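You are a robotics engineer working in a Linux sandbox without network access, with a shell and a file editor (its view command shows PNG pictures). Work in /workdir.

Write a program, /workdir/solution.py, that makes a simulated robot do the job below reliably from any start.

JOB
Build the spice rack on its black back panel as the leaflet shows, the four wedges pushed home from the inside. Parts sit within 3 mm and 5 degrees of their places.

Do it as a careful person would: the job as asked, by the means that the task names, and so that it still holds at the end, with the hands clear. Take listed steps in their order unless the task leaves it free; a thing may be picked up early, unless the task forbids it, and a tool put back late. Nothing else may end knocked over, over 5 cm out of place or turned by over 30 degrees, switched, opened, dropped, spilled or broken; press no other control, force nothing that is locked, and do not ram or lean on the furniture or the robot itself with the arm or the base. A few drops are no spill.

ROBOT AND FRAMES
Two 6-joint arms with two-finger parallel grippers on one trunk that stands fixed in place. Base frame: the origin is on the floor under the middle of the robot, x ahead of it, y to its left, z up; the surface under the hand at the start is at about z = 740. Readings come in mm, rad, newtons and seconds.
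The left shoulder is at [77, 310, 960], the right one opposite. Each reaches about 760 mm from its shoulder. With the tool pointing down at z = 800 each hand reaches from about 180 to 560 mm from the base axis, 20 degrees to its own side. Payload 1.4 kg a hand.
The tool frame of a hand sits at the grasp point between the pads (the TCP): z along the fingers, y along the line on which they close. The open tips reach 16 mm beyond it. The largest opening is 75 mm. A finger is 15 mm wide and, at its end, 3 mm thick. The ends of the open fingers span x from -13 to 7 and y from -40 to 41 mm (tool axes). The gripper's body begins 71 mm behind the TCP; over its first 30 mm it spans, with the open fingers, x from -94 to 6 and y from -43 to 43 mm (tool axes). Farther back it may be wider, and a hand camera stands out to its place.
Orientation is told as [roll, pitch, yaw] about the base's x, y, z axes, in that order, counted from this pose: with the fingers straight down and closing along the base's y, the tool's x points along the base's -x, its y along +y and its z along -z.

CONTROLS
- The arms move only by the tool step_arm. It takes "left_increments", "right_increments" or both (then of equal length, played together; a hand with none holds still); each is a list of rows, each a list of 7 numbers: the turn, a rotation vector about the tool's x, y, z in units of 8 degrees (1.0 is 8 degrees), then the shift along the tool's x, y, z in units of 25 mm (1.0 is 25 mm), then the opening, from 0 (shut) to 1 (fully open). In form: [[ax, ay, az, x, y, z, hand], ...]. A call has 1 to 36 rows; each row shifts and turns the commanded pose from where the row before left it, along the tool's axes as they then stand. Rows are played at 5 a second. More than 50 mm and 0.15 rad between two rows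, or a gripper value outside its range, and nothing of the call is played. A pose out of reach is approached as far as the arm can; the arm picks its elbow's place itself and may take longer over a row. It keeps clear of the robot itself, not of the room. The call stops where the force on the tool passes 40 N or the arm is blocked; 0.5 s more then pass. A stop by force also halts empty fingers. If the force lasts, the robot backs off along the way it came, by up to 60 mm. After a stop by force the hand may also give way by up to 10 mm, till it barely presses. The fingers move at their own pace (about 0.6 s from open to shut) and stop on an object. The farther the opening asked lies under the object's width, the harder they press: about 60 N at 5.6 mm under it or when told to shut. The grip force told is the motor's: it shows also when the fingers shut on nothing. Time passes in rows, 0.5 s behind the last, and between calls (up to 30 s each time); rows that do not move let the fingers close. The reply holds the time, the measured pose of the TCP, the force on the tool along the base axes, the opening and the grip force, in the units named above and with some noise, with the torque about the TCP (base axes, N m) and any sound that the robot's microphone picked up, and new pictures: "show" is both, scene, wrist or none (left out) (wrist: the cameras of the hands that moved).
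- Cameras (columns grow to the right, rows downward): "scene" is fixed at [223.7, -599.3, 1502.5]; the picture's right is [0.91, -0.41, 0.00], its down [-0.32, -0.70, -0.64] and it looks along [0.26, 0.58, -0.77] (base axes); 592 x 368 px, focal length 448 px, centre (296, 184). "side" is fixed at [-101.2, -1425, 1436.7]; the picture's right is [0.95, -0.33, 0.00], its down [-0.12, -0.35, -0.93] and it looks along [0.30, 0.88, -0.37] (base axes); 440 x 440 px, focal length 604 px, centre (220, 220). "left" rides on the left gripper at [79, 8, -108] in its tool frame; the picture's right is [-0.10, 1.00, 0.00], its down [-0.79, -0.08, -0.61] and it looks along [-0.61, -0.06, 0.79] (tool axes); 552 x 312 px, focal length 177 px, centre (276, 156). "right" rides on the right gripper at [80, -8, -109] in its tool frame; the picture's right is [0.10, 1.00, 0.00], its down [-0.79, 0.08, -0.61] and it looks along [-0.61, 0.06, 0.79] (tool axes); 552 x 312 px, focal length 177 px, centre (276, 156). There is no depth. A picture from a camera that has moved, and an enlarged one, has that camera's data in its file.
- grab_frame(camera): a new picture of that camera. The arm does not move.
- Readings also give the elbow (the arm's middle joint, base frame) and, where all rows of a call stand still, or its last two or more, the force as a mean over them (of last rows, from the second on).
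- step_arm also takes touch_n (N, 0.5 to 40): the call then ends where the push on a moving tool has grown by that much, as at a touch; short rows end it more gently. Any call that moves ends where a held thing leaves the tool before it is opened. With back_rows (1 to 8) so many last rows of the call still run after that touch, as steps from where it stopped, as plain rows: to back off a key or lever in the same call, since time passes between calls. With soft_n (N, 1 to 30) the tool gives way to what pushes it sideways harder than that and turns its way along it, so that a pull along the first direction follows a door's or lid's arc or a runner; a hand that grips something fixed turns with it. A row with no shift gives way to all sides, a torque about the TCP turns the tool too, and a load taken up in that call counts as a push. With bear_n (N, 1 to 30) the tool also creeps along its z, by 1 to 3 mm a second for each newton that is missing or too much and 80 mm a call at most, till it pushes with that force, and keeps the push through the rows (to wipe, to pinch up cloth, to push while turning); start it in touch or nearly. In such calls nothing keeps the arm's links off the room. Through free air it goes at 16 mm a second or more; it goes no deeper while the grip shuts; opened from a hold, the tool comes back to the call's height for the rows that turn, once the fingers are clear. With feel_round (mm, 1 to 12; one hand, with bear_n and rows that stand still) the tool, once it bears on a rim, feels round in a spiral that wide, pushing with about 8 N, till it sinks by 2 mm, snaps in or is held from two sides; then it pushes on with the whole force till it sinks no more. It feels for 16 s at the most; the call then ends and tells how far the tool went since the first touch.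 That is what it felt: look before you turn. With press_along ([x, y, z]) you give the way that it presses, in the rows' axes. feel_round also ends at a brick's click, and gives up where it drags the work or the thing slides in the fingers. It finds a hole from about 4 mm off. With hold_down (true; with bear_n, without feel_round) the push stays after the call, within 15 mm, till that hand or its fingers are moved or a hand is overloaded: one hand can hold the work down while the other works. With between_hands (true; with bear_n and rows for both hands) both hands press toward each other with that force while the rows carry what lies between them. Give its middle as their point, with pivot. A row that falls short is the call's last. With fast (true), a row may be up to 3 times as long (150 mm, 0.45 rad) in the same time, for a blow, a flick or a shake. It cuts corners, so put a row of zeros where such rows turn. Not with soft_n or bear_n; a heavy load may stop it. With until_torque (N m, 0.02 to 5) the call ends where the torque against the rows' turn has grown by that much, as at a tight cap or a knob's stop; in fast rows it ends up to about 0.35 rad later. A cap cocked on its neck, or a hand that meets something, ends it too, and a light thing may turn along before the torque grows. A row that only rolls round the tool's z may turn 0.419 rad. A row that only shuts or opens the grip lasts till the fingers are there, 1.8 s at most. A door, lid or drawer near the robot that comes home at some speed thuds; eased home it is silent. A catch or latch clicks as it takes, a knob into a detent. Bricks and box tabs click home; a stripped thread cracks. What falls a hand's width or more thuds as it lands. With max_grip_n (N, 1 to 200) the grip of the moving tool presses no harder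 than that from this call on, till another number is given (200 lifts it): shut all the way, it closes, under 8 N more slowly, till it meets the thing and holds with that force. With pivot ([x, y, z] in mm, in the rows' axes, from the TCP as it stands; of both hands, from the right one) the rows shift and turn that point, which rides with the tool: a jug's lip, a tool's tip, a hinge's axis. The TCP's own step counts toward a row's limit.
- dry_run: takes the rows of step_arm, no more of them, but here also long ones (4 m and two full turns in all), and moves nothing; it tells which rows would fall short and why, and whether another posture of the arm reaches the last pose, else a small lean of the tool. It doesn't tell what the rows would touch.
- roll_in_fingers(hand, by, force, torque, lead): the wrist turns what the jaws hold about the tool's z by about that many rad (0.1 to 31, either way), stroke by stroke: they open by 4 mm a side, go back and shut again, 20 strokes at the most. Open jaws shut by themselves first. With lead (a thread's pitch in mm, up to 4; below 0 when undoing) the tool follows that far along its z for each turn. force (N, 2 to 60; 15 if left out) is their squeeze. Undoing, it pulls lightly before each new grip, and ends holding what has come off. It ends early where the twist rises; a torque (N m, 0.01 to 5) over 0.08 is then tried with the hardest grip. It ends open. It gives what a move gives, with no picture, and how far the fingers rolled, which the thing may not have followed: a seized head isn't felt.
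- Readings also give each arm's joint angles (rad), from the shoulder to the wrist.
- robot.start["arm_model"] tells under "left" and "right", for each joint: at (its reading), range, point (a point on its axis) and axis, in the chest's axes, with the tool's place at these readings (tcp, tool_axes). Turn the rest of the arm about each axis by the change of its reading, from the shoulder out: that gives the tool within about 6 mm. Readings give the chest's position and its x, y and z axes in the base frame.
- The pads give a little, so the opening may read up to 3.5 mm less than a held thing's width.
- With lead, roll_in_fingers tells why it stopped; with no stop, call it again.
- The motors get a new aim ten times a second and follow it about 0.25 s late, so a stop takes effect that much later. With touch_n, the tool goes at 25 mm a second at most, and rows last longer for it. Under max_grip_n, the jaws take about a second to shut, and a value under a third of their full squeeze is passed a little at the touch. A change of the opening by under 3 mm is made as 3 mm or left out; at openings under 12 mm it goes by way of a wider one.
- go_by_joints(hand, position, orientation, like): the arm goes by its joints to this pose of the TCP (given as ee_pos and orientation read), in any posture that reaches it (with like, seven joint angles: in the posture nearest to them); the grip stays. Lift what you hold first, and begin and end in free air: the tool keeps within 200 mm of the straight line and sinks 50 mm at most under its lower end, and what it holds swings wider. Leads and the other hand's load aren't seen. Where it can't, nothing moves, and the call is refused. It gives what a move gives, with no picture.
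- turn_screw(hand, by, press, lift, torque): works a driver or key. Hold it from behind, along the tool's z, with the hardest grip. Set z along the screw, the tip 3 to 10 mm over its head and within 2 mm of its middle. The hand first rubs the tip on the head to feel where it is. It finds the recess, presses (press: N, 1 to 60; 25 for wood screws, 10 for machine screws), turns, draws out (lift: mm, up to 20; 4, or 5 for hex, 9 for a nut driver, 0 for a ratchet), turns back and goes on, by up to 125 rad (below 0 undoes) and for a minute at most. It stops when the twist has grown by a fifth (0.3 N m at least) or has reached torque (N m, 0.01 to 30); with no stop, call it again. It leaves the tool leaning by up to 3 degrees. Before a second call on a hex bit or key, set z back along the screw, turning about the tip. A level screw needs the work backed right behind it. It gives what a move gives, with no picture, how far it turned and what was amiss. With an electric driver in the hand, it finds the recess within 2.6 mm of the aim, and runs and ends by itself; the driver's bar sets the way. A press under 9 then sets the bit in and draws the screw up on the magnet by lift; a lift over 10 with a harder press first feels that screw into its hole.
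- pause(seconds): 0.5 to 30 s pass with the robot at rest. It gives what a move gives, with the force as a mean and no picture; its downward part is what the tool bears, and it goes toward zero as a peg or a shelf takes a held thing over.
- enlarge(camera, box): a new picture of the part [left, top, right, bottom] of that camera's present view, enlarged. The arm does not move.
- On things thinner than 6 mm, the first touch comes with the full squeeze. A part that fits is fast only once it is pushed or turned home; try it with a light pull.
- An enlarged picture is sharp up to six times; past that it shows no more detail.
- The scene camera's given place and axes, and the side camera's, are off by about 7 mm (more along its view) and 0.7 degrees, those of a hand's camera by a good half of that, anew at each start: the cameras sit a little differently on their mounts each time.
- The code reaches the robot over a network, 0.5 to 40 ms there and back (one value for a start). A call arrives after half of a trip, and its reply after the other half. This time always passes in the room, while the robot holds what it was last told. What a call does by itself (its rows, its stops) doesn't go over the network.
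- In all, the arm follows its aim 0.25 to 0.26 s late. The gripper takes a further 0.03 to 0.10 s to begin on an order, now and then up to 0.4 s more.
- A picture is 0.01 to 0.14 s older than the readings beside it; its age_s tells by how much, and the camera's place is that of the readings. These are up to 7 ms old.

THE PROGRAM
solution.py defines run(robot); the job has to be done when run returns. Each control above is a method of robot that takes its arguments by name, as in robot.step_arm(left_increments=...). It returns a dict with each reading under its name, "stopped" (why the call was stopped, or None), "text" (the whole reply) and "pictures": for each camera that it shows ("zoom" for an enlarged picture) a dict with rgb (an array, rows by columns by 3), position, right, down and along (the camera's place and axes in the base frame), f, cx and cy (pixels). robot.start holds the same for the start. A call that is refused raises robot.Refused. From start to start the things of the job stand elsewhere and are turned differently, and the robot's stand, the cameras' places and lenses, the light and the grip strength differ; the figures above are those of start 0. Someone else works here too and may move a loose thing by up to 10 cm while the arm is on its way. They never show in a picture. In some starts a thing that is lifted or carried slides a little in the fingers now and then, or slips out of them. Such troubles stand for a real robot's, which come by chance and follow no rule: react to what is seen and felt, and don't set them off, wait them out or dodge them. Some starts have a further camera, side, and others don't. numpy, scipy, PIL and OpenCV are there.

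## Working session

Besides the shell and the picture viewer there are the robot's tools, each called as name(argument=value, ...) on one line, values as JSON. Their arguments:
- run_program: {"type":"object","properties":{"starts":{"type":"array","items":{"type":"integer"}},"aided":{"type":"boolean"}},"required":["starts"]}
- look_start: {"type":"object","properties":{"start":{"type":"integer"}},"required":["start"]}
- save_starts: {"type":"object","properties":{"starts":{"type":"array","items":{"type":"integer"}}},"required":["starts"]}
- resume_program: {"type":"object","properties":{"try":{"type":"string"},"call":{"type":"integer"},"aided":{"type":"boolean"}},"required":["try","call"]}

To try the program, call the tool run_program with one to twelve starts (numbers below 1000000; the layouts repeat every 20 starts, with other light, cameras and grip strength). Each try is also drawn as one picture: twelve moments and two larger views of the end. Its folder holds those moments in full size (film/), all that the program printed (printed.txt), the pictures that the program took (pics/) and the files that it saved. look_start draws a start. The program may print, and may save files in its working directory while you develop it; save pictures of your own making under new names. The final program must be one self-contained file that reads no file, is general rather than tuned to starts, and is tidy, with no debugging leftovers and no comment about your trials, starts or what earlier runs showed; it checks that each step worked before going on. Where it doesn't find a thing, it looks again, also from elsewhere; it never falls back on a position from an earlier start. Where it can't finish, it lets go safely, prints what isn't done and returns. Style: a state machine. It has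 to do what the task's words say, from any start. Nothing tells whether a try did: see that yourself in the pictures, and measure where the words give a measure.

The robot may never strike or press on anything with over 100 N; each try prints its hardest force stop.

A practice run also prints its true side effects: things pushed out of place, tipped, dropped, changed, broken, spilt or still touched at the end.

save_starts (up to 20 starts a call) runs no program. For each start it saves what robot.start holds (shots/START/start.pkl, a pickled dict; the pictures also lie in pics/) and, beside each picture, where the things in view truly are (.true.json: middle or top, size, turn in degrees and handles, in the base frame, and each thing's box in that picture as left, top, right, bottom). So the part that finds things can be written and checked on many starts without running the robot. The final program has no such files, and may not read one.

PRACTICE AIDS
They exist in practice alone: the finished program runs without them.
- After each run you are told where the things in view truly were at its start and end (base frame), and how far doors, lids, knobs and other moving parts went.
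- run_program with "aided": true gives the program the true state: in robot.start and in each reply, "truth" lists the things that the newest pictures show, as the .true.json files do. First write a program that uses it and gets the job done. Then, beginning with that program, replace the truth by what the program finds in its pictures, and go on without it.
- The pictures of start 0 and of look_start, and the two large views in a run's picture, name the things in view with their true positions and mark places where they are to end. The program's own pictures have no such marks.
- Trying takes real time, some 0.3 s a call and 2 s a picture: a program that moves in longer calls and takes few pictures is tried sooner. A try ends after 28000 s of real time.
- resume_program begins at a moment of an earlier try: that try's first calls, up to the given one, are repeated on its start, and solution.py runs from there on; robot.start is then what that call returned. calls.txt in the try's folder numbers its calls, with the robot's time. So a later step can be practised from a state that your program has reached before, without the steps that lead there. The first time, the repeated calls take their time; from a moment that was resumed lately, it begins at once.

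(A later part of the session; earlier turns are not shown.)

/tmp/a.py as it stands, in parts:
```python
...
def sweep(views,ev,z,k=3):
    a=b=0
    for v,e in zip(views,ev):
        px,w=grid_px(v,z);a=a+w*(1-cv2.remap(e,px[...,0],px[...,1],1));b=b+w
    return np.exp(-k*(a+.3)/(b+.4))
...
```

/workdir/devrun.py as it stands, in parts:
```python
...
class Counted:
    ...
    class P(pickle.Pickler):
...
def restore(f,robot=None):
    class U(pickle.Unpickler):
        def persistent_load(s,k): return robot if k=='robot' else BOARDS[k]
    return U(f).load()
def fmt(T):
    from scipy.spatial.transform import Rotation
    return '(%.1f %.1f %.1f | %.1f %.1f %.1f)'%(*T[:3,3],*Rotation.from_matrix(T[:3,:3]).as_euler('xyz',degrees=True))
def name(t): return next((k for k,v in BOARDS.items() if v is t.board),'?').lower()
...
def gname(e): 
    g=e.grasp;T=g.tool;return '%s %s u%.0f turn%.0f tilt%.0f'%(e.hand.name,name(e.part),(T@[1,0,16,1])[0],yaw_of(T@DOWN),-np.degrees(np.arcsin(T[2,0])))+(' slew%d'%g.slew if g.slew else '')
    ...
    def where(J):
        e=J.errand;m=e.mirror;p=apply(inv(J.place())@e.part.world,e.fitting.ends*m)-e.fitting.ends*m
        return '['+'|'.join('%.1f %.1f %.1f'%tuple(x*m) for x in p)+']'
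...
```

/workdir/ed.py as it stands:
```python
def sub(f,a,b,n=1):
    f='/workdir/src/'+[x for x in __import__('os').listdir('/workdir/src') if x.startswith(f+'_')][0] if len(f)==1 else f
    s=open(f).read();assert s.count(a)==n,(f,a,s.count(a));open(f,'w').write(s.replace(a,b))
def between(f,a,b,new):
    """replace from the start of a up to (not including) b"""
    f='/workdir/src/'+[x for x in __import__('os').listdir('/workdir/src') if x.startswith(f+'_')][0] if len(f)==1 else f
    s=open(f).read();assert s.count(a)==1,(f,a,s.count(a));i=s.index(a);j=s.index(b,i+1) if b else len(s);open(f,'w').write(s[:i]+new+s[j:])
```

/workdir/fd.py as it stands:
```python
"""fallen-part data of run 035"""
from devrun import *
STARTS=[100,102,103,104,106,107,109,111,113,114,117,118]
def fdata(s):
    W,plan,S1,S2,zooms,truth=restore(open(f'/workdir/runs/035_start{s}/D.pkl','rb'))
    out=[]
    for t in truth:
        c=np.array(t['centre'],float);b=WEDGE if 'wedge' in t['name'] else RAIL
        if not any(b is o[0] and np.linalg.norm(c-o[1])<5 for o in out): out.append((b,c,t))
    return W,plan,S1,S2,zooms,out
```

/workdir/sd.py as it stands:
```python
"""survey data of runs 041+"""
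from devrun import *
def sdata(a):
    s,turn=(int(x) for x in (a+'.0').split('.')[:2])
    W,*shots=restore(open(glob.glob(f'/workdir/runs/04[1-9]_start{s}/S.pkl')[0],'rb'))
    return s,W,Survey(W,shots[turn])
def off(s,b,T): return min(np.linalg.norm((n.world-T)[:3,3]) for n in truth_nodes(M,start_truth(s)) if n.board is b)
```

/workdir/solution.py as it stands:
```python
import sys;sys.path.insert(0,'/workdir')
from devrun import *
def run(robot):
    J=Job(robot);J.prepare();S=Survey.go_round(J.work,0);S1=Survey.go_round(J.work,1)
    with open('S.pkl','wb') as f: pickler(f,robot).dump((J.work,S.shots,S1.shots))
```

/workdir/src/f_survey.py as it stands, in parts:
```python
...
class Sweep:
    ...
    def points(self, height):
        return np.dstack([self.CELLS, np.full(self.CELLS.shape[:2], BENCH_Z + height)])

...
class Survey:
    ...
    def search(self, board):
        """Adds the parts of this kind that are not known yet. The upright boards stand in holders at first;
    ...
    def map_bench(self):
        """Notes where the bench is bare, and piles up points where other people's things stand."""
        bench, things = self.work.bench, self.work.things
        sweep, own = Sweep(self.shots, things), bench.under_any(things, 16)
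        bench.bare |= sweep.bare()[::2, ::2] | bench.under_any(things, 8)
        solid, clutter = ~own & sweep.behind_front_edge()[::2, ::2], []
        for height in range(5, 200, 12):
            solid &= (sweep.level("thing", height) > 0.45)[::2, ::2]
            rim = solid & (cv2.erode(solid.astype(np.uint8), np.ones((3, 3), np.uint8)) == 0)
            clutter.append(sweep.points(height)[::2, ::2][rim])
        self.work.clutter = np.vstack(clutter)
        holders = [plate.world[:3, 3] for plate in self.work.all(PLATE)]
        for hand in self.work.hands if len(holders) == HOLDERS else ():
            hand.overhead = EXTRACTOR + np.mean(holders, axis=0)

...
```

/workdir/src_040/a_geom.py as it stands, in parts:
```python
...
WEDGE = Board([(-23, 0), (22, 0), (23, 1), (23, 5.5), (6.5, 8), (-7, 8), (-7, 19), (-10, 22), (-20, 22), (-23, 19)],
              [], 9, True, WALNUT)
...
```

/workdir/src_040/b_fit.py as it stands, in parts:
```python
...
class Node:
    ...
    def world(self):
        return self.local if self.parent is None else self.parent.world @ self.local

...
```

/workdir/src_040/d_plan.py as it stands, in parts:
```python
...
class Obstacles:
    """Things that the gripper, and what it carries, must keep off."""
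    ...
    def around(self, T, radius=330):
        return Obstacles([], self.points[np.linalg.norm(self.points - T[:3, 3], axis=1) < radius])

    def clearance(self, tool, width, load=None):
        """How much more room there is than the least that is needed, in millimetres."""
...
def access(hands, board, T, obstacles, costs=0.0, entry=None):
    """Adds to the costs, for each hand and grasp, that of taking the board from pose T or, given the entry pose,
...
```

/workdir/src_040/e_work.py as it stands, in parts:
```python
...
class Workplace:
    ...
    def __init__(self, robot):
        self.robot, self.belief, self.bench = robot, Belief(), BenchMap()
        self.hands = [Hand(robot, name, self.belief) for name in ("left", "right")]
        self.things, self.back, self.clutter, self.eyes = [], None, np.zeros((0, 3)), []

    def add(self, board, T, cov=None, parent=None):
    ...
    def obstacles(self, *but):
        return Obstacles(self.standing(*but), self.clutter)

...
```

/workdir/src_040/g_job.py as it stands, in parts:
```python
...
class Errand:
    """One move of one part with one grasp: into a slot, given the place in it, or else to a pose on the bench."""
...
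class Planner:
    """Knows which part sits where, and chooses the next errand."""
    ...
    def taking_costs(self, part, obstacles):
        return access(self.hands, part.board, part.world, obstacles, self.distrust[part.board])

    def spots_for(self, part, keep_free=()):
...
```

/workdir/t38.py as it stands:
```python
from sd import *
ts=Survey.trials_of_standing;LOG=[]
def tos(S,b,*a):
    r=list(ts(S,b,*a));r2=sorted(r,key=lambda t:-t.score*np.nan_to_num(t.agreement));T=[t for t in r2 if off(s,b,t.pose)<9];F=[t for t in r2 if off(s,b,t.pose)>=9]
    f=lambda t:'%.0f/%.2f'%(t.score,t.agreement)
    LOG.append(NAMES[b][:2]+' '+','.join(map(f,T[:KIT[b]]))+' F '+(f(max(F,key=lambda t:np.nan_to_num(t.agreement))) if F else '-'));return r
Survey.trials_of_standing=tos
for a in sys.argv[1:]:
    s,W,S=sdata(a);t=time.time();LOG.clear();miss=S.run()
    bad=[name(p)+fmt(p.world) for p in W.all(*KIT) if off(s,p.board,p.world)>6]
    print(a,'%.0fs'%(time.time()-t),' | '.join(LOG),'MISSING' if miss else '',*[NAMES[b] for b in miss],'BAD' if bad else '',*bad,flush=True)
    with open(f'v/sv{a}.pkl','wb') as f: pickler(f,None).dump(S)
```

View /workdir/v/z.png

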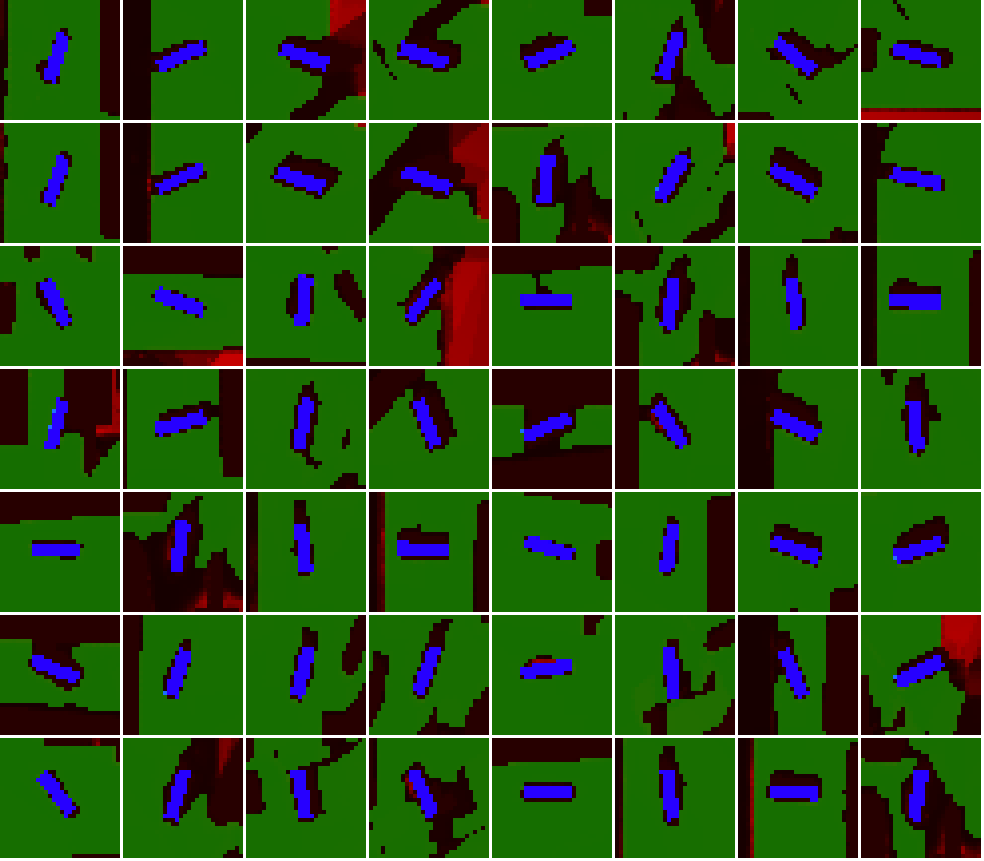

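```bash
cd /workdir; export OMP_NUM_THREADS=1 OPENBLAS_NUM_THREADS=1
python3 - <<'E'
from ed import *
sub('e','''        self.things, self.back, self.clutter, self.eyes = [], None, np.zeros((0, 3)), []
''','''        self.things, self.back, self.eyes = [], None, []
        self.clutter = self.doubtful = np.zeros((0, 3))
''')
sub('f','''        """Notes where the bench is bare, and piles up points where other people's things stand."""''','''        """Notes where the bench is bare, and piles up points where other people's things stand or might stand."""''')
sub('f','''        for height in range(5, 200, 12):
''','''        self.work.doubtful = sweep.points(16)[::2, ::2][solid & ~bench.bare]
        for height in range(5, 200, 12):
''')
sub('g','''        return access(self.hands, part.board, part.world, obstacles, self.distrust[part.board])
''','''        """The cost of taking the part with each hand and grasp; more where the fingers come low over doubtful ground."""
        doubtful = Obstacles([], self.work.doubtful).around(part.world, part.board.size[0] / 2 + 80)
        risks = [3 * (doubtful.clearance(part.world @ grasp.approach, grasp.opening) < 0) for grasp in GRASPS[part.board]]
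        return access(self.hands, part.board, part.world, obstacles, self.distrust[part.board] + risks)
''')
E
cat > t42.py <<'E'
from sd import *
for a in sys.argv[1:]:
    S=restore(open(f'v/sv{a}.pkl','rb'));W=S.work;S.map_bench();P=Planner(W);out=[]
    d=W.doubtful
    for p in W.all(WEDGE,RAIL):
        W.doubtful=d;t=time.time();c1=P.taking_costs(p,W.obstacles(p));dt=time.time()-t
        W.doubtful=np.zeros((0,3));c0=P.taking_costs(p,W.obstacles(p))
        ok=np.isfinite(c0)&(c0<c0.min()+6)
        out.append('%s(%.0f %.0f) %.1f/%.1f %d/%d'%(name(p)[0],*p.world[:2,3],c0.min(),c1.min(),(c1>c0+1)[ok].sum(),ok.sum()))
        if a=='137' and abs(p.world[0,3]-477)<9:
            for h,k in zip(*np.nonzero(ok)): print('   ',gname(Errand(0,W.hands,np.where((np.arange(2)[:,None]==h)&(np.arange(c0.shape[1])==k),0,1),p,None)),'%.1f %.1f'%(c0[h,k],c1[h,k])) if c1[h,k]>c0[h,k] else None
    print(a,'%.1fs'%dt,' | '.join(out))
E
python3 t42.py 137 137.1 135 138.1 144 200 201 202 203 204 205 206 207
```

```text
137 0.6s r(278 103) 0.5/0.5 0/92 | r(260 -169) 0.6/0.6 0/94 | w(429 334) 0.4/0.4 0/49 | w(302 356) 0.4/0.4 2/74 | w(478 -420) 3.5/3.5 0/6 | w(386 -417) 0.4/0.4 7/78
137.1 0.5s r(279 104) 0.5/0.5 0/92 | r(260 -168) 0.6/0.6 1/94 | w(429 334) 0.4/0.4 0/49 | w(302 357) 0.4/0.4 2/74 | w(385 -416) 0.4/0.4 4/74 | w(477 -420) 1.1/1.1 0/11
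135 0.5s r(345 -179) 0.8/0.8 0/40 | r(275 210) 0.8/0.8 1/91 | w(361 186) 1.2/1.2 0/41 | w(298 -238) 0.4/0.4 0/78 | w(355 236) 0.6/0.6 0/35 | w(583 -417) 4.4/4.4 0/1
138.1 0.4s r(312 47) 0.5/0.5 0/103 | r(322 -262) 0.7/0.7 0/87 | w(427 -235) 3.4/3.4 0/3 | w(476 280) 0.4/0.4 0/51 | w(679 205) 2.2/2.2 1/6 | w(420 -420) 0.4/0.4 14/63
144 1.1s r(314 112) 0.4/0.4 0/100 | r(342 -271) 1.6/1.6 0/21 | w(392 -1) 0.4/0.4 0/103 | w(640 -187) inf/inf 0/0 | w(662 332) 1.8/1.8 0/16 | w(532 339) 0.5/0.5 7/47
200 0.4s r(329 115) 0.6/0.6 0/86 | r(310 -202) 0.6/0.6 0/100 | w(648 -77) 5.1/5.1 0/5 | w(488 -333) 0.3/0.3 0/41 | w(621 310) 1.1/1.1 0/29 | w(646 256) 2.2/2.2 0/7
201 0.8s r(297 80) 0.4/0.4 0/97 | r(321 -207) 1.2/1.2 0/59 | w(374 225) 0.4/0.4 0/73 | w(697 180) 3.0/3.0 0/3 | w(342 -378) 0.4/0.4 12/47 | w(439 -392) 0.4/0.4 0/49
202 0.4s r(319 -214) 0.7/0.7 0/82 | r(323 124) 0.5/0.5 0/111 | w(388 325) 0.4/0.4 0/68 | w(670 198) inf/inf 0/0 | w(385 -371) 0.3/0.3 14/71 | w(303 -386) 0.4/0.4 0/80
203 0.4s r(280 142) 0.8/0.8 0/84 | r(276 -206) 0.8/0.8 0/45 | w(582 -180) 3.4/3.4 0/6 | w(452 -391) 0.7/0.7 3/27 | w(593 291) 6.3/6.3 0/7 | w(291 347) 0.4/0.4 0/78
204 1.0s r(313 115) 0.5/0.5 0/100 | r(342 -267) 1.6/1.6 0/21 | w(391 3) 0.4/0.4 0/105 | w(641 -182) 8.5/8.5 0/1 | w(661 337) 1.8/1.8 0/17 | w(530 343) 0.5/0.5 6/52
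205 0.4s r(298 84) 0.6/0.6 0/105 | r(301 -286) 0.6/0.6 0/82 | w(636 -61) 3.9/3.9 0/9 | w(513 -329) 0.9/0.9 0/28 | w(682 360) 8.9/8.9 0/2 | w(709 267) 4.3/4.3 0/3
206 0.5s r(277 -249) 0.7/0.7 0/61 | r(278 123) 0.5/0.5 0/92 | w(294 -71) 0.3/0.3 0/109 | w(477 327) 0.4/0.4 0/53 | w(568 324) 1.2/1.2 0/17 | w(565 -379) 3.7/4.2 1/7
207 0.9s r(324 -38) 0.4/0.4 0/107 | r(610 310) 1.8/1.8 0/9 | w(368 251) 0.5/0.5 0/73 | w(472 -367) 0.3/0.3 11/58 | w(540 367) 0.7/0.7 14/46 | w(508 -424) 3.3/3.3 0/5
```

```bash
cd /workdir; export OMP_NUM_THREADS=1 OPENBLAS_NUM_THREADS=1
cat > t43.py <<'E'
from sd import *
for a in sys.argv[1:]:
    S=restore(open(f'v/sv{a}.pkl','rb'));W=S.work;S.map_bench();P=Planner(W)
    p=min(W.all(WEDGE),key=lambda p:abs(p.world[0,3]-477));c=P.taking_costs(p,W.obstacles(p))
    D=Obstacles([],W.doubtful).around(p.world,100)
    print(a,fmt(p.world))
    for k,g in enumerate(GRASPS[WEDGE][:18]):
        print('  ',gname(Errand(0,W.hands,np.where((np.arange(2)[:,None]==1)&(np.arange(c.shape[1])==k),0,1),p,None)),'%.1f'%c[1,k],'doubt %.1f'%D.clearance(p.world@g.approach,g.opening),'hard %.1f'%W.obstacles(p).clearance(p.world@g.approach,g.opening))
E
python3 t43.py 137 137.1; grep -n "FINGER\b\|PALM\|^CAMERA\|^WRIST" -A2 src/c_arm.py src/a_geom.py | head -30
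```

```text
137 (477.5 -420.0 750.9 | -0.0 0.0 69.8)
   right wedge u-18 turn0 tilt-20 inf doubt 5.4 hard -1.2
   right wedge u-18 turn0 tilt-10 inf doubt 5.1 hard -3.3
   right wedge u-18 turn0 tilt0 inf doubt 4.9 hard -17.6
   right wedge u-18 turn0 tilt8 inf doubt 3.8 hard -18.2
   right wedge u-18 turn0 tilt16 inf doubt 3.7 hard -18.2
   right wedge u-18 turn0 tilt24 inf doubt 3.6 hard -18.2
   right wedge u-18 turn0 tilt32 inf doubt 3.6 hard -18.2
   right wedge u-18 turn0 tilt38 inf doubt 3.6 hard -18.2
   right wedge u-18 turn0 tilt44 inf doubt 2.7 hard -13.0
   right wedge u-18 turn180 tilt-20 inf doubt -3.5 hard -1.2
   right wedge u-18 turn180 tilt-10 inf doubt -0.7 hard -5.7
   right wedge u-18 turn180 tilt0 inf doubt 2.9 hard -17.6
   right wedge u-18 turn180 tilt8 inf doubt 4.3 hard -18.2
   right wedge u-18 turn180 tilt16 inf doubt 4.7 hard -18.2
   right wedge u-18 turn180 tilt24 inf doubt 5.1 hard -18.2
   right wedge u-18 turn180 tilt32 inf doubt 5.5 hard -18.2
   right wedge u-18 turn180 tilt38 inf doubt 5.8 hard -18.2
   right wedge u-18 turn180 tilt44 inf doubt 6.1 hard -14.0
137.1 (477.1 -419.7 751.0 | -0.0 -0.0 69.7)
   right wedge u-18 turn0 tilt-20 1.3 doubt 3.3 hard 6.0
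   right wedge u-18 turn0 tilt-10 1.1 doubt 4.2 hard 2.3
   right wedge u-18 turn0 tilt0 10.0 doubt 4.6 hard -1.0
   right wedge u-18 turn0 tilt8 inf doubt 4.3 hard -7.5
   right wedge u-18 turn0 tilt16 inf doubt 4.2 hard -14.9
   right wedge u-18 turn0 tilt24 inf doubt 4.1 hard -21.5
   right wedge u-18 turn0 tilt32 inf doubt 4.1 hard -32.9
   right wedge u-18 turn0 tilt38 inf doubt 4.1 hard -30.3
   right wedge u-18 turn0 tilt44 inf doubt 3.3 hard -25.9
   right wedge u-18 turn180 tilt-20 inf doubt -3.3 hard -21.2
   right wedge u-18 turn180 tilt-10 inf doubt -0.6 hard -32.4
   right wedge u-18 turn180 tilt0 inf doubt 3.2 hard -31.5
   right wedge u-18 turn180 tilt8 inf doubt 4.8 hard -24.0
   right wedge u-18 turn180 tilt16 inf doubt 4.9 hard -16.7
   right wedge u-18 turn180 tilt24 inf doubt 4.9 hard -13.4
   right wedge u-18 turn180 tilt32 inf doubt 4.9 hard -6.4
   right wedge u-18 turn180 tilt38 inf doubt 4.0 hard -11.5
   right wedge u-18 turn180 tilt44 inf doubt 3.3 hard -13.8
src/c_arm.py:120:FINGER = [Solid(block((6.5, -5), (0, 2.5), [TIP]) + block((6.5, -30), (0, 6.5), [-11]), 1.5),
src/c_arm.py-121-          Solid(block((6.5, -30), (0, 6.5), [-11]) + block((6.5, -66), (0, 20), [-45]), 2.5),
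src/c_arm.py-122-          Solid(block((6.5, -66), (0, 20), [-45]) + block((6.5, -94), (0, 24), (-55, -71)), 5)]
src/c_arm.py:123:PALM = Solid(block((6.5, -94), (-43, 43), (-68, -130)), 6)
src/c_arm.py:124:CAMERA = Solid(block((74, 101), (-22, 22), (-107, -135)) + block([6.5], (-22, 22), (-100, -130)), 10)
src/c_arm.py:125:WRIST = Solid(block((20, -104), (-62, 62), (-130, -230)), 6)
src/c_arm.py-126-
src/c_arm.py-127-
--
src/c_arm.py:319:        fingers = [(s.corners + [0, self.width / 2, 0]) * [1, way, 1] for s in FINGER for way in (-1, 1)]
src/c_arm.py:320:        return fingers + [PALM.corners]
src/c_arm.py-321-
src/c_arm.py-322-    def shoot(self, *others):
```

```bash
cd /workdir; export OMP_NUM_THREADS=1 OPENBLAS_NUM_THREADS=1
cat t27.py; (timeout 570 python3 t27.py 100 102 103 104 106 107 > v/o1.txt 2>&1 &) ; timeout 570 python3 t27.py 109 111 113 114 117 118 > v/o2.txt 2>&1; sleep 8; cut -c1-260 v/o1.txt v/o2.txt
```

```text
from fd import *
for s in map(int,sys.argv[1:]):
    W,plan,S1,S2,zooms,truth=fdata(s);S=Survey(W,S1);t=time.time();W.things=[x for x in W.things if x.board not in(RAIL,WEDGE)];miss=S.run();line=[]
    for b,c,tt in truth:
        x=min(W.all(b),key=lambda x:np.linalg.norm(x.world[:3,3]-c),default=None);d=np.linalg.norm(x.world[:3,3]-c) if x else 999
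        tag='%s(z%d,t%d)'%('r' if b is RAIL else 'w',c[2],tt['tilt'])
        if d>b.size[0]/2: line.append(tag+' NONE');continue
        T=x.world;tilt=np.degrees(np.arccos(min(1,T[2,2])));yaw=wrap(yaw_of(T)-tt['yaw']);t0=tt['tilt']
        if b is RAIL: t0=min(t0,180-t0);yaw=wrap(2*yaw)/2
        line.append(tag+' d%.0f y%.0f t%.0f'%(d,yaw,tilt-t0))
    false=[name(x)+fmt(x.world) for x in W.all(RAIL,WEDGE) if min(np.linalg.norm(x.world[:3,3]-c) for b,c,_ in truth if b is x.board)>x.board.size[0]/2]
    print(s,'%.0fs'%(time.time()-t),' | '.join(line),'FALSE' if false else '',*false,flush=True)
    with open(f'v/found{s}.pkl','wb') as f: pickler(f,None).dump((W,plan))
100 46s r(z800,t29) d1 y-0 t0 | w(z744,t90) d3 y-1 t-0 | w(z756,t90) NONE | r(z753,t2) d3 y-0 t1 | w(z750,t90) NONE | w(z751,t0) d2 y1 t0 
102 59s r(z772,t180) d2 y0 t0 | w(z751,t0) d3 y-1 t0 | w(z744,t90) d4 y-1 t0 | r(z772,t0) d2 y0 t0 | w(z751,t0) d2 y-0 t0 | w(z744,t90) d2 y0 t0 
103 67s r(z752,t30) d1 y0 t-0 | w(z757,t0) d1 y1 t0 | w(z750,t91) d3 y0 t-0 | r(z744,t0) d1 y-0 t0 | w(z763,t0) d1 y-0 t0 | w(z756,t90) d1 y-1 t-0 
104 78s r(z772,t0) d1 y0 t0 | w(z744,t90) d1 y1 t-0 | w(z781,t46) d3 y-0 t-4 | r(z744,t0) d1 y-0 t0 | w(z756,t90) d0 y-1 t-0 | w(z756,t90) d1 y4 t0 
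106 66s r(z748,t13) d2 y-0 t-0 | w(z744,t90) d2 y0 t-0 | w(z744,t90) d1 y-2 t6 | r(z744,t0) d1 y-0 t0 | w(z744,t90) d2 y2 t-0 | w(z744,t90) d1 y-0 t0 
107 68s r(z748,t12) d2 y1 t0 | w(z756,t90) d1 y1 t-0 | w(z744,t90) d9 y-25 t-0 | r(z744,t0) d1 y-1 t0 | w(z757,t0) d1 y2 t0 | w(z751,t0) d1 y1 t0 
109 55s r(z748,t4) d1 y-0 t1 | w(z750,t90) d2 y-3 t0 | w(z756,t90) d1 y0 t-0 | r(z772,t0) d0 y-1 t0 | w(z748,t67) d1 y-2 t-1 | w(z757,t0) d1 y-0 t0 
111 57s r(z766,t4) d3 y-0 t0 | w(z756,t90) d3 y-0 t0 | w(z763,t0) NONE | r(z744,t0) d3 y-0 t0 | w(z757,t0) d3 y-1 t0 | w(z750,t90) d1 y1 t0 
113 76s r(z749,t3) d2 y0 t2 | w(z763,t0) NONE | r(z755,t175) d1 y-0 t0 | w(z750,t90) d2 y-0 t-0 | w(z751,t0) d2 y1 t0 | w(z779,t0) d3 y0 t0 
114 80s r(z757,t19) d1 y0 t-0 | w(z744,t90) d2 y-1 t-0 | w(z744,t90) d1 y-3 t-0 | r(z785,t19) d3 y-1 t1 | w(z756,t90) d3 y2 t14 | w(z758,t151) NONE 
117 63s r(z794,t157) d4 y1 t2 | w(z744,t90) d1 y-0 t0 | w(z772,t90) d2 y1 t-0 | r(z751,t22) d2 y-1 t-0 | w(z751,t0) NONE | w(z753,t90) d2 y-1 t-6 
118 69s r(z766,t85) d2 y0 t-0 | w(z751,t0) d1 y1 t0 | w(z751,t90) NONE | r(z744,t180) d2 y0 t0 | w(z763,t90) d2 y14 t-0 | w(z763,t0) d2 y-2 t6 
```

```bash
cd /workdir; export OMP_NUM_THREADS=1 OPENBLAS_NUM_THREADS=1
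(timeout 570 python3 mock.py 17 > v/o1.txt 2>&1 &) ; timeout 570 python3 t38.py 144 144.1 138 135 205 206 207 > v/o2.txt 2>&1; cat v/o2.txt; sleep 30; tail -5 v/o1.txt | cut -c1-250; cat src/c_arm.py
```

```text
144 33s sh  F 804/0.62 | si 982/0.66,792/0.55 F 445/0.23 | ra 831/0.92,684/0.75 F 309/0.21 | di 343/0.69 F 175/0.33 | we 267/0.89,234/0.94,191/0.94,143/0.84 F 49/0.41  BAD side(502.1 149.4 794.9 | -0.3 -0.1 -0.4) side(502.4 204.5 794.9 | -0.0 -0.1 -0.4) divider(502.6 259.4 776.1 | -0.1 0.0 -0.3) wedge(639.6 -187.0 751.1 | 0.0 0.0 171.3) wedge(661.8 332.5 751.1 | -0.0 -0.0 7.3) wedge(532.5 339.4 751.0 | -0.0 -0.0 -93.3)
144.1 34s sh 863/0.71,683/0.66 F 117/0.24 | si 1291/0.68,1041/0.63 F 406/0.24 | ra 915/0.82,704/0.80 F 296/0.28 | di 403/0.76 F 165/0.35 | we 278/0.89,216/0.89,217/0.85,154/0.85 F 35/0.22  
138 32s sh 985/0.69,844/0.64 F 149/0.36 | si 1162/0.61,800/0.56 F 196/0.43 | ra 846/0.90,885/0.82 F 308/0.24 | di 334/0.69 F 182/0.28 | we 277/0.90,281/0.89,188/0.89 F 31/0.46 MISSING wedge 
135 28s sh 853/0.69,862/0.62 F 261/0.41 | si 1121/0.64,845/0.55 F 334/0.22 | ra 916/0.84,676/0.86 F 283/0.25 | di 313/0.63 F 154/0.24 | we 345/0.88,280/0.96,284/0.85,106/0.79 F 16/0.39  
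205 30s sh 944/0.72,875/0.72 F 179/0.17 | si 874/0.70,639/0.47 F 352/0.20 | ra 970/0.94,737/0.92 F 173/0.25 | di 280/0.63 F 178/0.29 | we 268/0.88,213/0.92,173/0.93,138/0.88 F 71/0.57  
206 37s sh 883/0.68,748/0.62 F 112/0.30 | si 1208/0.60,958/0.55 F 300/0.54 | ra 742/0.89,712/0.87 F 329/0.23 | di 375/0.77 F 105/0.44 | we 359/0.98,233/0.94,191/0.95,138/0.84 F 30/0.44  
207 35s sh 644/0.62,610/0.52 F 285/0.26 | si 1074/0.73,814/0.56 F 323/0.20 | ra 912/0.81,497/0.80 F 170/0.26 | di 309/0.65 F 183/0.32 | we 293/0.92,258/0.86,150/0.90,158/0.81 F 52/0.41  
The spice rack is built.
17 38s Rba>(414,-28,-89)2t10 Lsi1t8 Lsi3t24 Rsh1t8 Rsh1t8 Ldi1t8 Rra1t8 Lra2t24 Lwe1t8 Rwe1t4 Rwe2t8 Lwe2t12


# ---------------------------------------------------------------- arms and hands

def box_distance(points, boxes):
    """Distance of each point from the nearest of some boxes, given by their low and high corners."""
    outside = np.maximum(boxes[:, 0] - points[..., None, :], points[..., None, :] - boxes[:, 1])
    return np.linalg.norm(outside.clip(0), axis=-1).min(-1, initial=np.inf)


class Linkage:
    """Kinematics of one arm, for single postures and for stacks of them."""

    STRAIGHT_ELBOW = 0.24
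    MASSES = (1.4, 1.0, 0.45, 0.4, 0.9)
    PLATFORM = np.array([[(-200, -470, 794), (157, 470, 857)]])
    # Spheres round the hand: x, y, z, radius, and the way that they go as the fingers open.
    HAND = np.array([(87, 0, -121, 16, 0), (45, 0, -121, 12, 0), (-15, 0, -5, 22, 0), (-42, 0, -130, 45, 0), (-42, 0, -190, 50, 0)]
                    + [sphere for x in (6.5, -44, -94) for way in (-1, 1)
                       for sphere in ((x, 24 * way, -60, 18, way), (x, 43 * way, -95, 11, 0), (x / 2, 14 * way, -33, 18, way))])

    def __init__(self, model, chest):
        self.used = [k for k, (low, high) in enumerate(model["range"]) if high > low]
        self.at, self.range = np.array(model["at"])[self.used], np.array(model["range"])[self.used]
        self.range[2, 0] = self.STRAIGHT_ELBOW + 0.15
        self.points = apply(chest, np.array(model["point"])[self.used])
        self.axes = np.array(model["axis"])[self.used] @ chest[:3, :3].T
        self.axes /= np.linalg.norm(self.axes, axis=1)[:, None]
        self.sense = np.sign(self.axes[0, 2])
        self.tool = chest @ pose(model["tcp"], squared(np.array(model["tool_axes"]).T))
        self.twists = np.zeros((6, 4, 4))
        self.twists[:, :3, :3] = np.cross(np.eye(3), self.axes[:, None])
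        self.twists[:, :3, 3] = np.cross(self.points, self.axes)

    def _walk(self, q):
        T, points, axes = np.broadcast_to(np.eye(4), q.shape[:-1] + (4, 4)), [], []
        for k, S in enumerate(self.twists):
            points.append(T[..., :3, :3] @ self.points[k] + T[..., :3, 3])
            axes.append(T[..., :3, :3] @ self.axes[k])
            angle = (q[..., k] - self.at[k])[..., None, None]
            T = T @ (np.eye(4) + np.sin(angle) * S + (1 - np.cos(angle)) * (S @ S))
        return T @ self.tool, np.stack(points, -2), np.stack(axes, -2)

    def forward(self, q):
        return self._walk(q)[0]

    def jacobian(self, q):
        """The tool's pose, and how it shifts and turns in its own axes with each joint."""
        T, points, axes = self._walk(q)
        R = T[..., :3, :3]
        return T, np.concatenate([np.cross(axes, T[..., None, :3, 3] - points) @ R, axes @ R], -1).swapaxes(-1, -2)

    def load(self, q):
        """Torque of the arm's own weight on each joint, in N m."""
        T, p, axes = self._walk(q)
        centres = [(p[..., 1, :] + p[..., 2, :]) / 2, (p[..., 2, :] + p[..., 3, :]) / 2, p[..., 3, :], p[..., 4, :],
                   (p[..., 5, :] + T[..., :3, :] @ [-40, 0, -40, 1]) / 2]
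        return sum((np.cross(centre[..., None, :] - p, [0, 0, -9.81e-3 * mass]) * axes).sum(-1) * (np.arange(6) <= k + 1)
                   for k, (centre, mass) in enumerate(zip(centres, self.MASSES)))

    def solve(self, targets):
        """Elbow-up joint angles for a stack of tool poses, and which of the poses they reach."""
        away = targets[:, :2, :] @ [-40, 0, -150, 1] - self.points[0, :2]
        heading = np.arctan2(away[:, 1], away[:, 0])
        yaw = np.arctan2(-targets[:, 0, 1], targets[:, 1, 1])
        q = np.c_[self.sense * heading, np.tile([0.6, 1.4, 0.9, np.pi / 2], (len(targets), 1)), self.sense * (heading - yaw)]
        scale = np.array([1, 1, 1, 200, 200, 200])
        for _ in range(18):
            T, J = self.jacobian(q)
            back = T[:, :3, :3].swapaxes(1, 2)
            miss = np.c_[(back @ (targets - T)[:, :3, 3:])[..., 0],
                         Rotation.from_matrix(back @ targets[:, :3, :3]).as_rotvec()] * scale
            if np.abs(miss).max() < 0.01:
                break
            J = J * scale[:, None]
            step = np.linalg.solve(J.swapaxes(1, 2) @ J + 30 * np.eye(6), J.swapaxes(1, 2) @ miss[..., None])[..., 0]
            q = q + step / np.maximum(1, np.abs(step).max(1, keepdims=True) / 0.5)
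            q[:, 2] = np.maximum(q[:, 2], self.STRAIGHT_ELBOW + 0.05)
        q[:, 5] = np.radians(wrap(np.degrees(q[:, 5])))
        return q, np.abs(miss).max(1) < 0.5

    def spheres(self, q, opening=0.0):
        """Centres and radii of spheres round the hand, and then round the wrist and the forearm."""
        T, joints, axes = self._walk(q)
        hand = self.HAND[:, :3] + np.multiply.outer(np.divide(opening, 2), self.HAND[:, 4:] * [0, 1, 0])
        forearm = joints[..., 2:3, :] + np.linspace(0, 1, 6)[:, None] * (joints[..., 3:4, :] - joints[..., 2:3, :])
        hand = hand @ T[..., :3, :3].swapaxes(-1, -2) + T[..., None, :3, 3]
        return np.concatenate([hand, (joints - 22 * self.sense * axes)[..., 4:5, :], forearm], -2), np.r_[self.HAND[:, 3], 50, [42] * 6]

    def body_clearance(self, q, opening):
        """Distance of the hand from the robot's platform, from the arms' feet on it and from its own upper arm."""
        p, joints = self.spheres(q, opening)[0][..., :len(self.HAND), :], self._walk(q)[1]
        foot = np.array([[self.points[1] - [0, 0, 100], self.points[1] + [0, 0, 30]]])
        shoulder, upper_arm = joints[..., 1:2, :], joints[..., 2:3, :] - joints[..., 1:2, :]
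        along = (((p - shoulder) * upper_arm).sum(-1) / (upper_arm ** 2).sum(-1)).clip(0, 1)
        limbs = np.minimum(box_distance(p, np.vstack([foot, foot * [1, -1, 1]])),
                           np.linalg.norm(p - shoulder - along[..., None] * upper_arm, axis=-1))
        return (np.minimum(box_distance(p, self.PLATFORM) - 2, limbs - 52) - self.HAND[:, 3]).min(-1)

    def margin(self, q):
        return np.minimum(q - self.range[:, 0], self.range[:, 1] - q).min(-1)


class Solid:
    """A convex piece of the gripper, and the distance that it should keep from things."""

    def __init__(self, corners, margin):
        self.corners, self.margin = np.array(corners, float), margin
        self.planes = np.unique(ConvexHull(self.corners).equations.round(4), axis=0)

    def distance(self, points):
        return (points @ self.planes[:, :3].T + self.planes[:, 3]).max(1)


def block(xs, ys, zs):
    return [(x, y, z) for x in xs for y in ys for z in zs]


TIP = 16.0
FINGER = [Solid(block((6.5, -5), (0, 2.5), [TIP]) + block((6.5, -30), (0, 6.5), [-11]), 1.5),
          Solid(block((6.5, -30), (0, 6.5), [-11]) + block((6.5, -66), (0, 20), [-45]), 2.5),
          Solid(block((6.5, -66), (0, 20), [-45]) + block((6.5, -94), (0, 24), (-55, -71)), 5)]
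PALM = Solid(block((6.5, -94), (-43, 43), (-68, -130)), 6)
CAMERA = Solid(block((74, 101), (-22, 22), (-107, -135)) + block([6.5], (-22, 22), (-100, -130)), 10)
WRIST = Solid(block((20, -104), (-62, 62), (-130, -230)), 6)


class FingerFit(Fit):
    """Finds how a hand's camera sits on its mount from the outline of the hand's own fingers."""

    # Start and end of each edge of one finger, and the way from it to the background.
    EDGES = [((5.4, 3.2, 13.6), (8.6, 6.2, -16.4), (0, 1, 0)), ((8.6, 6.2, -16.4), (9.0, 18.3, -46.4), (0, 1, 0)),
             ((-6.9, -0.45, 12.6), (-42.3, 1.6, -26.4), (0, -1, 0)), ((5.4, 0.5, 14.6), (5.4, 1.3, 14.6), (1, 0, 1))]

    def __init__(self, hand, view):
        self.fingers = Node(np.eye(4), hand.frame)
        hand.belief.put(self.fingers, spread(0.4, 0.25))
        super().__init__(hand.belief, [self.fingers], [], [view])
        edges = np.array(self.EDGES) + np.array([[0, hand.width / 2, 0], [0, hand.width / 2, 0], [0, 0, 0]])
        self.lines = np.vstack([edges, edges * [1, -1, 1]])

    def outline(self, view, thing, spacing):
        counts = [16, 16, 16, 3] * 2
        edge = np.repeat(np.arange(8), counts)
        s = np.concatenate([np.linspace(0.1, 0.9, n) for n in counts])[:, None]
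        a, b, out = self.lines[edge].swapaxes(0, 1)
        points = apply(thing.world, a + s * (b - a))
        pixels = view.project(points)
        run = view.project(apply(thing.world, b)) - view.project(apply(thing.world, a))
        normals = run[:, ::-1] * [1, -1] / np.hypot(*run.T)[:, None]
        outside = view.project(points + out @ thing.world[:3, :3].T) - pixels
        normals *= np.sign((normals * outside).sum(1))[:, None]
        keep = view.shows(pixels)
        return points[keep], pixels[keep], normals[keep], np.tile([NAVY, UNKNOWN], (keep.sum(), 1)), edge[keep]


def camera_pose(picture):
    return pose(picture["position"], squared(np.c_[picture["right"], picture["down"], picture["along"]]))


def between(start, end, fractions):
    """Poses on the straight way from one pose to another."""
    step = to_vector(inv(start) @ end)
    return [start @ from_vector(step * f) for f in fractions]


def gap(a, b):
    """Distance in millimetres and angle in degrees between two poses."""
    step = to_vector(inv(a) @ b)
    return np.linalg.norm(step[:3]), np.degrees(np.linalg.norm(step[3:]))


class Hand:
    """One arm with its gripper and camera. Poses given to it are true poses: it allows for the difference
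    between the motors' readings and the real tool, which it learns from every picture."""

    FULL_OPENING = 75.0
    JITTER = spread(0.8, 0.18)
    STIFFNESS = np.array([300.0, 300.0, 300.0, 12.0, 12.0, 10.0])

    def __init__(self, robot, name, belief):
        start = robot.start
        self.robot, self.name, self.belief = robot, name, belief
        self.side = 1 if name == "left" else -1
        chest = pose(start["chest position"], squared(np.array(start["chest axes"]).T))
        self.linkage = Linkage(start["arm_model"][name], chest)
        self._expect_errors()
        self.frame, self.residual = Node(np.eye(4)), np.eye(4)
        self.held, self.grasp, self.overhead = None, None, np.zeros((0, 2, 3))
        self._read(start)
        self.aim, self.opening = self.read, min(self.width, self.FULL_OPENING)
        self.told_mount = inv(self.read) @ camera_pose(start["pictures"][name])
        self.camera = Node(self.told_mount, self.frame)
        belief.put(self.camera, spread([3, 3, 5], 0.25))

    def _expect_errors(self):
        """Joint offsets, sag under the arm's weight and a shift of its base, which cancel in the home posture."""
        self.offsets, self.sag = Numbers(np.radians([0, 0, -1, 0, 0, 0])), Numbers(np.radians([0, 0.04, 0.2, 0.28, 0.75, 0]))
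        self.belief.put(self.offsets, np.diag(np.radians([0.6, 0.6, 1.1, 2.4, 1.7, 2.2]) ** 2))
        self.belief.put(self.sag, np.diag(np.radians([0.001, 0.03, 0.05, 0.15, 0.3, 0.3]) ** 2))
        self.home = shift(300, self.side * 310, 990) @ DOWN
        q = self.linkage.solve(self.home[None])[0][0]
        gain = -self.linkage.jacobian(q)[1] * np.c_[[1, 1, 1, 0, 0, 0]]
        self.base = Node(self.home @ from_vector(gain @ self._bend(q)) @ rot("y", -0.6))
        self.belief.put(self.base, spread(2.5, 0.35), [(self.offsets, gain), (self.sag, gain * self.linkage.load(q))])

    def _read(self, reply):
        turn = Rotation.from_euler("xyz", reply[self.name + "_orientation"]).as_matrix()
        self.read = pose(reply[self.name + "_ee_pos"], turn) @ DOWN
        self.q = np.array(reply[self.name + "_joint angles"])[self.linkage.used]
        self.width, self.force = reply[self.name + "_width"], np.array(reply[self.name + "_ft_force"])
        self.update_pose()

    def update_pose(self):
        self.frame.local = self.read @ self.error_at(self.q) @ self.residual

    def _bend(self, q):
        return self.offsets.value + self.sag.value * self.linkage.load(q)

    def error_at(self, q):
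        return inv(self.linkage.forward(q)) @ self.pose_at(q)

    @property
    def pose(self):
        return self.frame.local

    def pose_at(self, q):
        return self.base.local @ inv(self.home) @ self.linkage.forward(q + self._bend(q))

    def room_at(self, q, opening):
        """Distance of the arm from the robot's body and from what hangs over the bench."""
        centres, radii = self.linkage.spheres(q + self._bend(q), opening)
        overhead = box_distance(apply(self.base.local @ inv(self.home), centres), self.overhead) - radii
        return np.minimum(self.linkage.body_clearance(q, opening), overhead.min(-1) - 13)

    def postures(self, targets, opening=0.0):
        """Joint readings for a stack of tool poses, and their margin to limits of any kind (below 0: out of reach)."""
        q, reached = self.linkage.solve(self.home @ inv(self.base.local) @ np.asarray(targets))
        q = q - self._bend(q)
        return q, np.where(reached, np.minimum(self.linkage.margin(q), 0.06 + self.room_at(q, opening) / 100), -1.0)

    def _reading_for(self, target, push=None):
        """What to ask of the motors so that the tool is at the target while it pushes with (force, point)."""
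        q = self.postures([target])[0][0]
        reading = target @ inv(self.error_at(q) @ self.residual)
        if push is None:
            return reading
        force, point = push[0] @ target[:3, :3], apply(inv(target), push[1])
        torques = np.r_[force, np.cross(point, force)] @ self.linkage.jacobian(q)[1] / 1000
        give = torques * (1 / self.STIFFNESS + self.sag.value.clip(0))
        return reading @ inv(self.linkage.forward(q)) @ self.linkage.forward(q + give)

    def _play(self, readings):
        """Sends the tool through poses as the motors read them."""
        for first in range(0, len(readings), 36):
            rows = []
            for reading in readings[first:first + 36]:
                step = to_vector(inv(self.aim) @ reading)
                rows.append([*np.degrees(step[3:]) / 8, *step[:3] / 25, self.opening / self.FULL_OPENING])
                self.aim = reading
            reply = self.robot.step_arm(**{self.name + "_increments": np.round(rows, 5).tolist()}, show="none")
            self._read(reply)
            if reply["stopped"] or "out of reach" in reply["text"]:
                (distance, angle), self.aim = gap(self.aim, self.read), self.read
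                if reply["stopped"]:
                    raise Setback(f"the {self.name} arm was stopped: {reply['stopped']}")
                if distance > 25 or angle > 10:
                    raise OutOfReach(f"the {self.name} arm fell short")

    def glide(self, *targets, speed=60.0, pushes=None):
        """Moves along straight lines through the targets, at about this many millimetres a second."""
        readings = [self.aim]
        for target, push in zip(targets, pushes or itertools.repeat(None)):
            end = self._reading_for(target, push)
            distance, angle = gap(readings[-1], end)
            count = int(np.ceil(max(distance, 4 * angle, 0.1) / (speed / 5)))
            readings += between(readings[-1], end, np.arange(1, count + 1) / count)
        self._play(readings[1:])

    def follow(self, route):
        """Moves through a dense route of postures."""
        self.aim = self.read
        self._play(list(self.linkage.forward(route)))

    def settle(self, target, mm=1.0, degrees=0.5, tries=3):
        """Corrects the tool's place until it rests at the target, or on something."""
        for _ in range(tries):
            distance, angle = gap(self.pose, target)
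            if distance < mm and angle < degrees or self.is_bearing():
                break
            self.allow_for_lag(0.8)
            self.glide(target, speed=100)

    def allow_for_lag(self, share):
        """Makes later moves ask for more by this share of what the tool now trails its command."""
        self.aim = between(self.aim, self.read, [share])[0]

    def lower_until_touch(self):
        down = self.read[:3, :3].T @ [0, 0, -8 / 25]
        rows = [[0, 0, 0, *down.tolist(), self.opening / self.FULL_OPENING]] * int(min(36, (self.pose[2, 3] - BENCH_Z) / 8))
        self._read(self.robot.step_arm(**{self.name + "_increments": rows}, touch_n=6, show="none"))
        self.aim = self.read

    def grip(self, opening):
        self.opening = opening
        self._play([self.aim] * 2)

    def is_bearing(self):
        return self.force[2] > 7

    def is_holding(self):
        return -4 < self.width - self.grasp.width < 2

    def keep_correction(self):
        self.residual = inv(self.read @ self.error_at(self.q)) @ self.pose

    def outlines(self):
        """The corners of the gripper's pieces, in the tool's frame."""
        fingers = [(s.corners + [0, self.width / 2, 0]) * [1, way, 1] for s in FINGER for way in (-1, 1)]
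        return fingers + [PALM.corners]

    def shoot(self, *others):
        """Takes a picture, in which the other hands may be in the way."""
        picture = self.robot.grab_frame(camera=self.name)["pictures"][self.name]
        self.read, self.residual = camera_pose(picture) @ inv(self.told_mount), np.eye(4)
        screens = [apply(hand.pose, corners) for hand in others for corners in hand.outlines() + [CAMERA.corners, WRIST.corners]]
        return Shot(self, picture, screens)

    def enlarged(self, box):
        return self.robot.enlarge(camera=self.name, box=box)["pictures"]["zoom"]


class Shot:
    """A picture from a hand's camera, with the posture that it was taken in."""

    def __init__(self, hand, picture, screens):
        self.hand, self.picture, self.screens = hand, picture, screens
        self.q, self.read, self.outlines = hand.q, hand.read, hand.outlines()

    def tool(self):
        return self.read @ self.hand.error_at(self.q)

    def _view(self, picture, camera):
        view = View(picture, camera)
        tool = camera.world @ inv(self.hand.camera.local)
        view.hide([apply(tool, corners) for corners in self.outlines] + self.screens, view.f / 110)
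        return view

    def view(self):
        """The view from the hand's own camera node, with the hand's frame put where it was, so that a fit corrects it."""
        hand = self.hand
        hand.frame.local = self.tool()
        gain = hand.linkage.jacobian(self.q)[1]
        hand.belief.put(hand.frame, hand.JITTER, [(hand.offsets, gain), (hand.sag, gain * hand.linkage.load(self.q)),
                                                  (hand.base, adjoint(inv(hand.pose) @ hand.base.local))])
        return self._view(self.picture, hand.camera)

    def close_up(self, box):
        return self._view(self.hand.enlarged(box), self.hand.camera)

    def fixed_view(self):
        """The view from a camera node of its own, placed as well as is known now."""
        return self._view(self.picture, Node(self.tool() @ self.hand.camera.local))
```

```bash
cd /workdir; rm -rf src_042; cp -r src src_042; cat whole.py; cat build.py; python3 build.py; cp whole.py solution.py; df -h /workdir | tail -1
```

```text
import sys;sys.path.insert(0,'/workdir')
from devrun import *
def run(robot): whole(robot)
import glob
text=''.join(open(f).read() for f in sorted(glob.glob('/workdir/src/*_*.py')))
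head='''"""Builds the spice rack: sides, shelves, divider, rails and wedges go onto the back panel in the leaflet's order."""
'''
open('/workdir/final.py','w').write(head+text+'''

def run(robot):
    Job(robot).run()
''')
/dev/vda        252G   12G   70G  14% /
```

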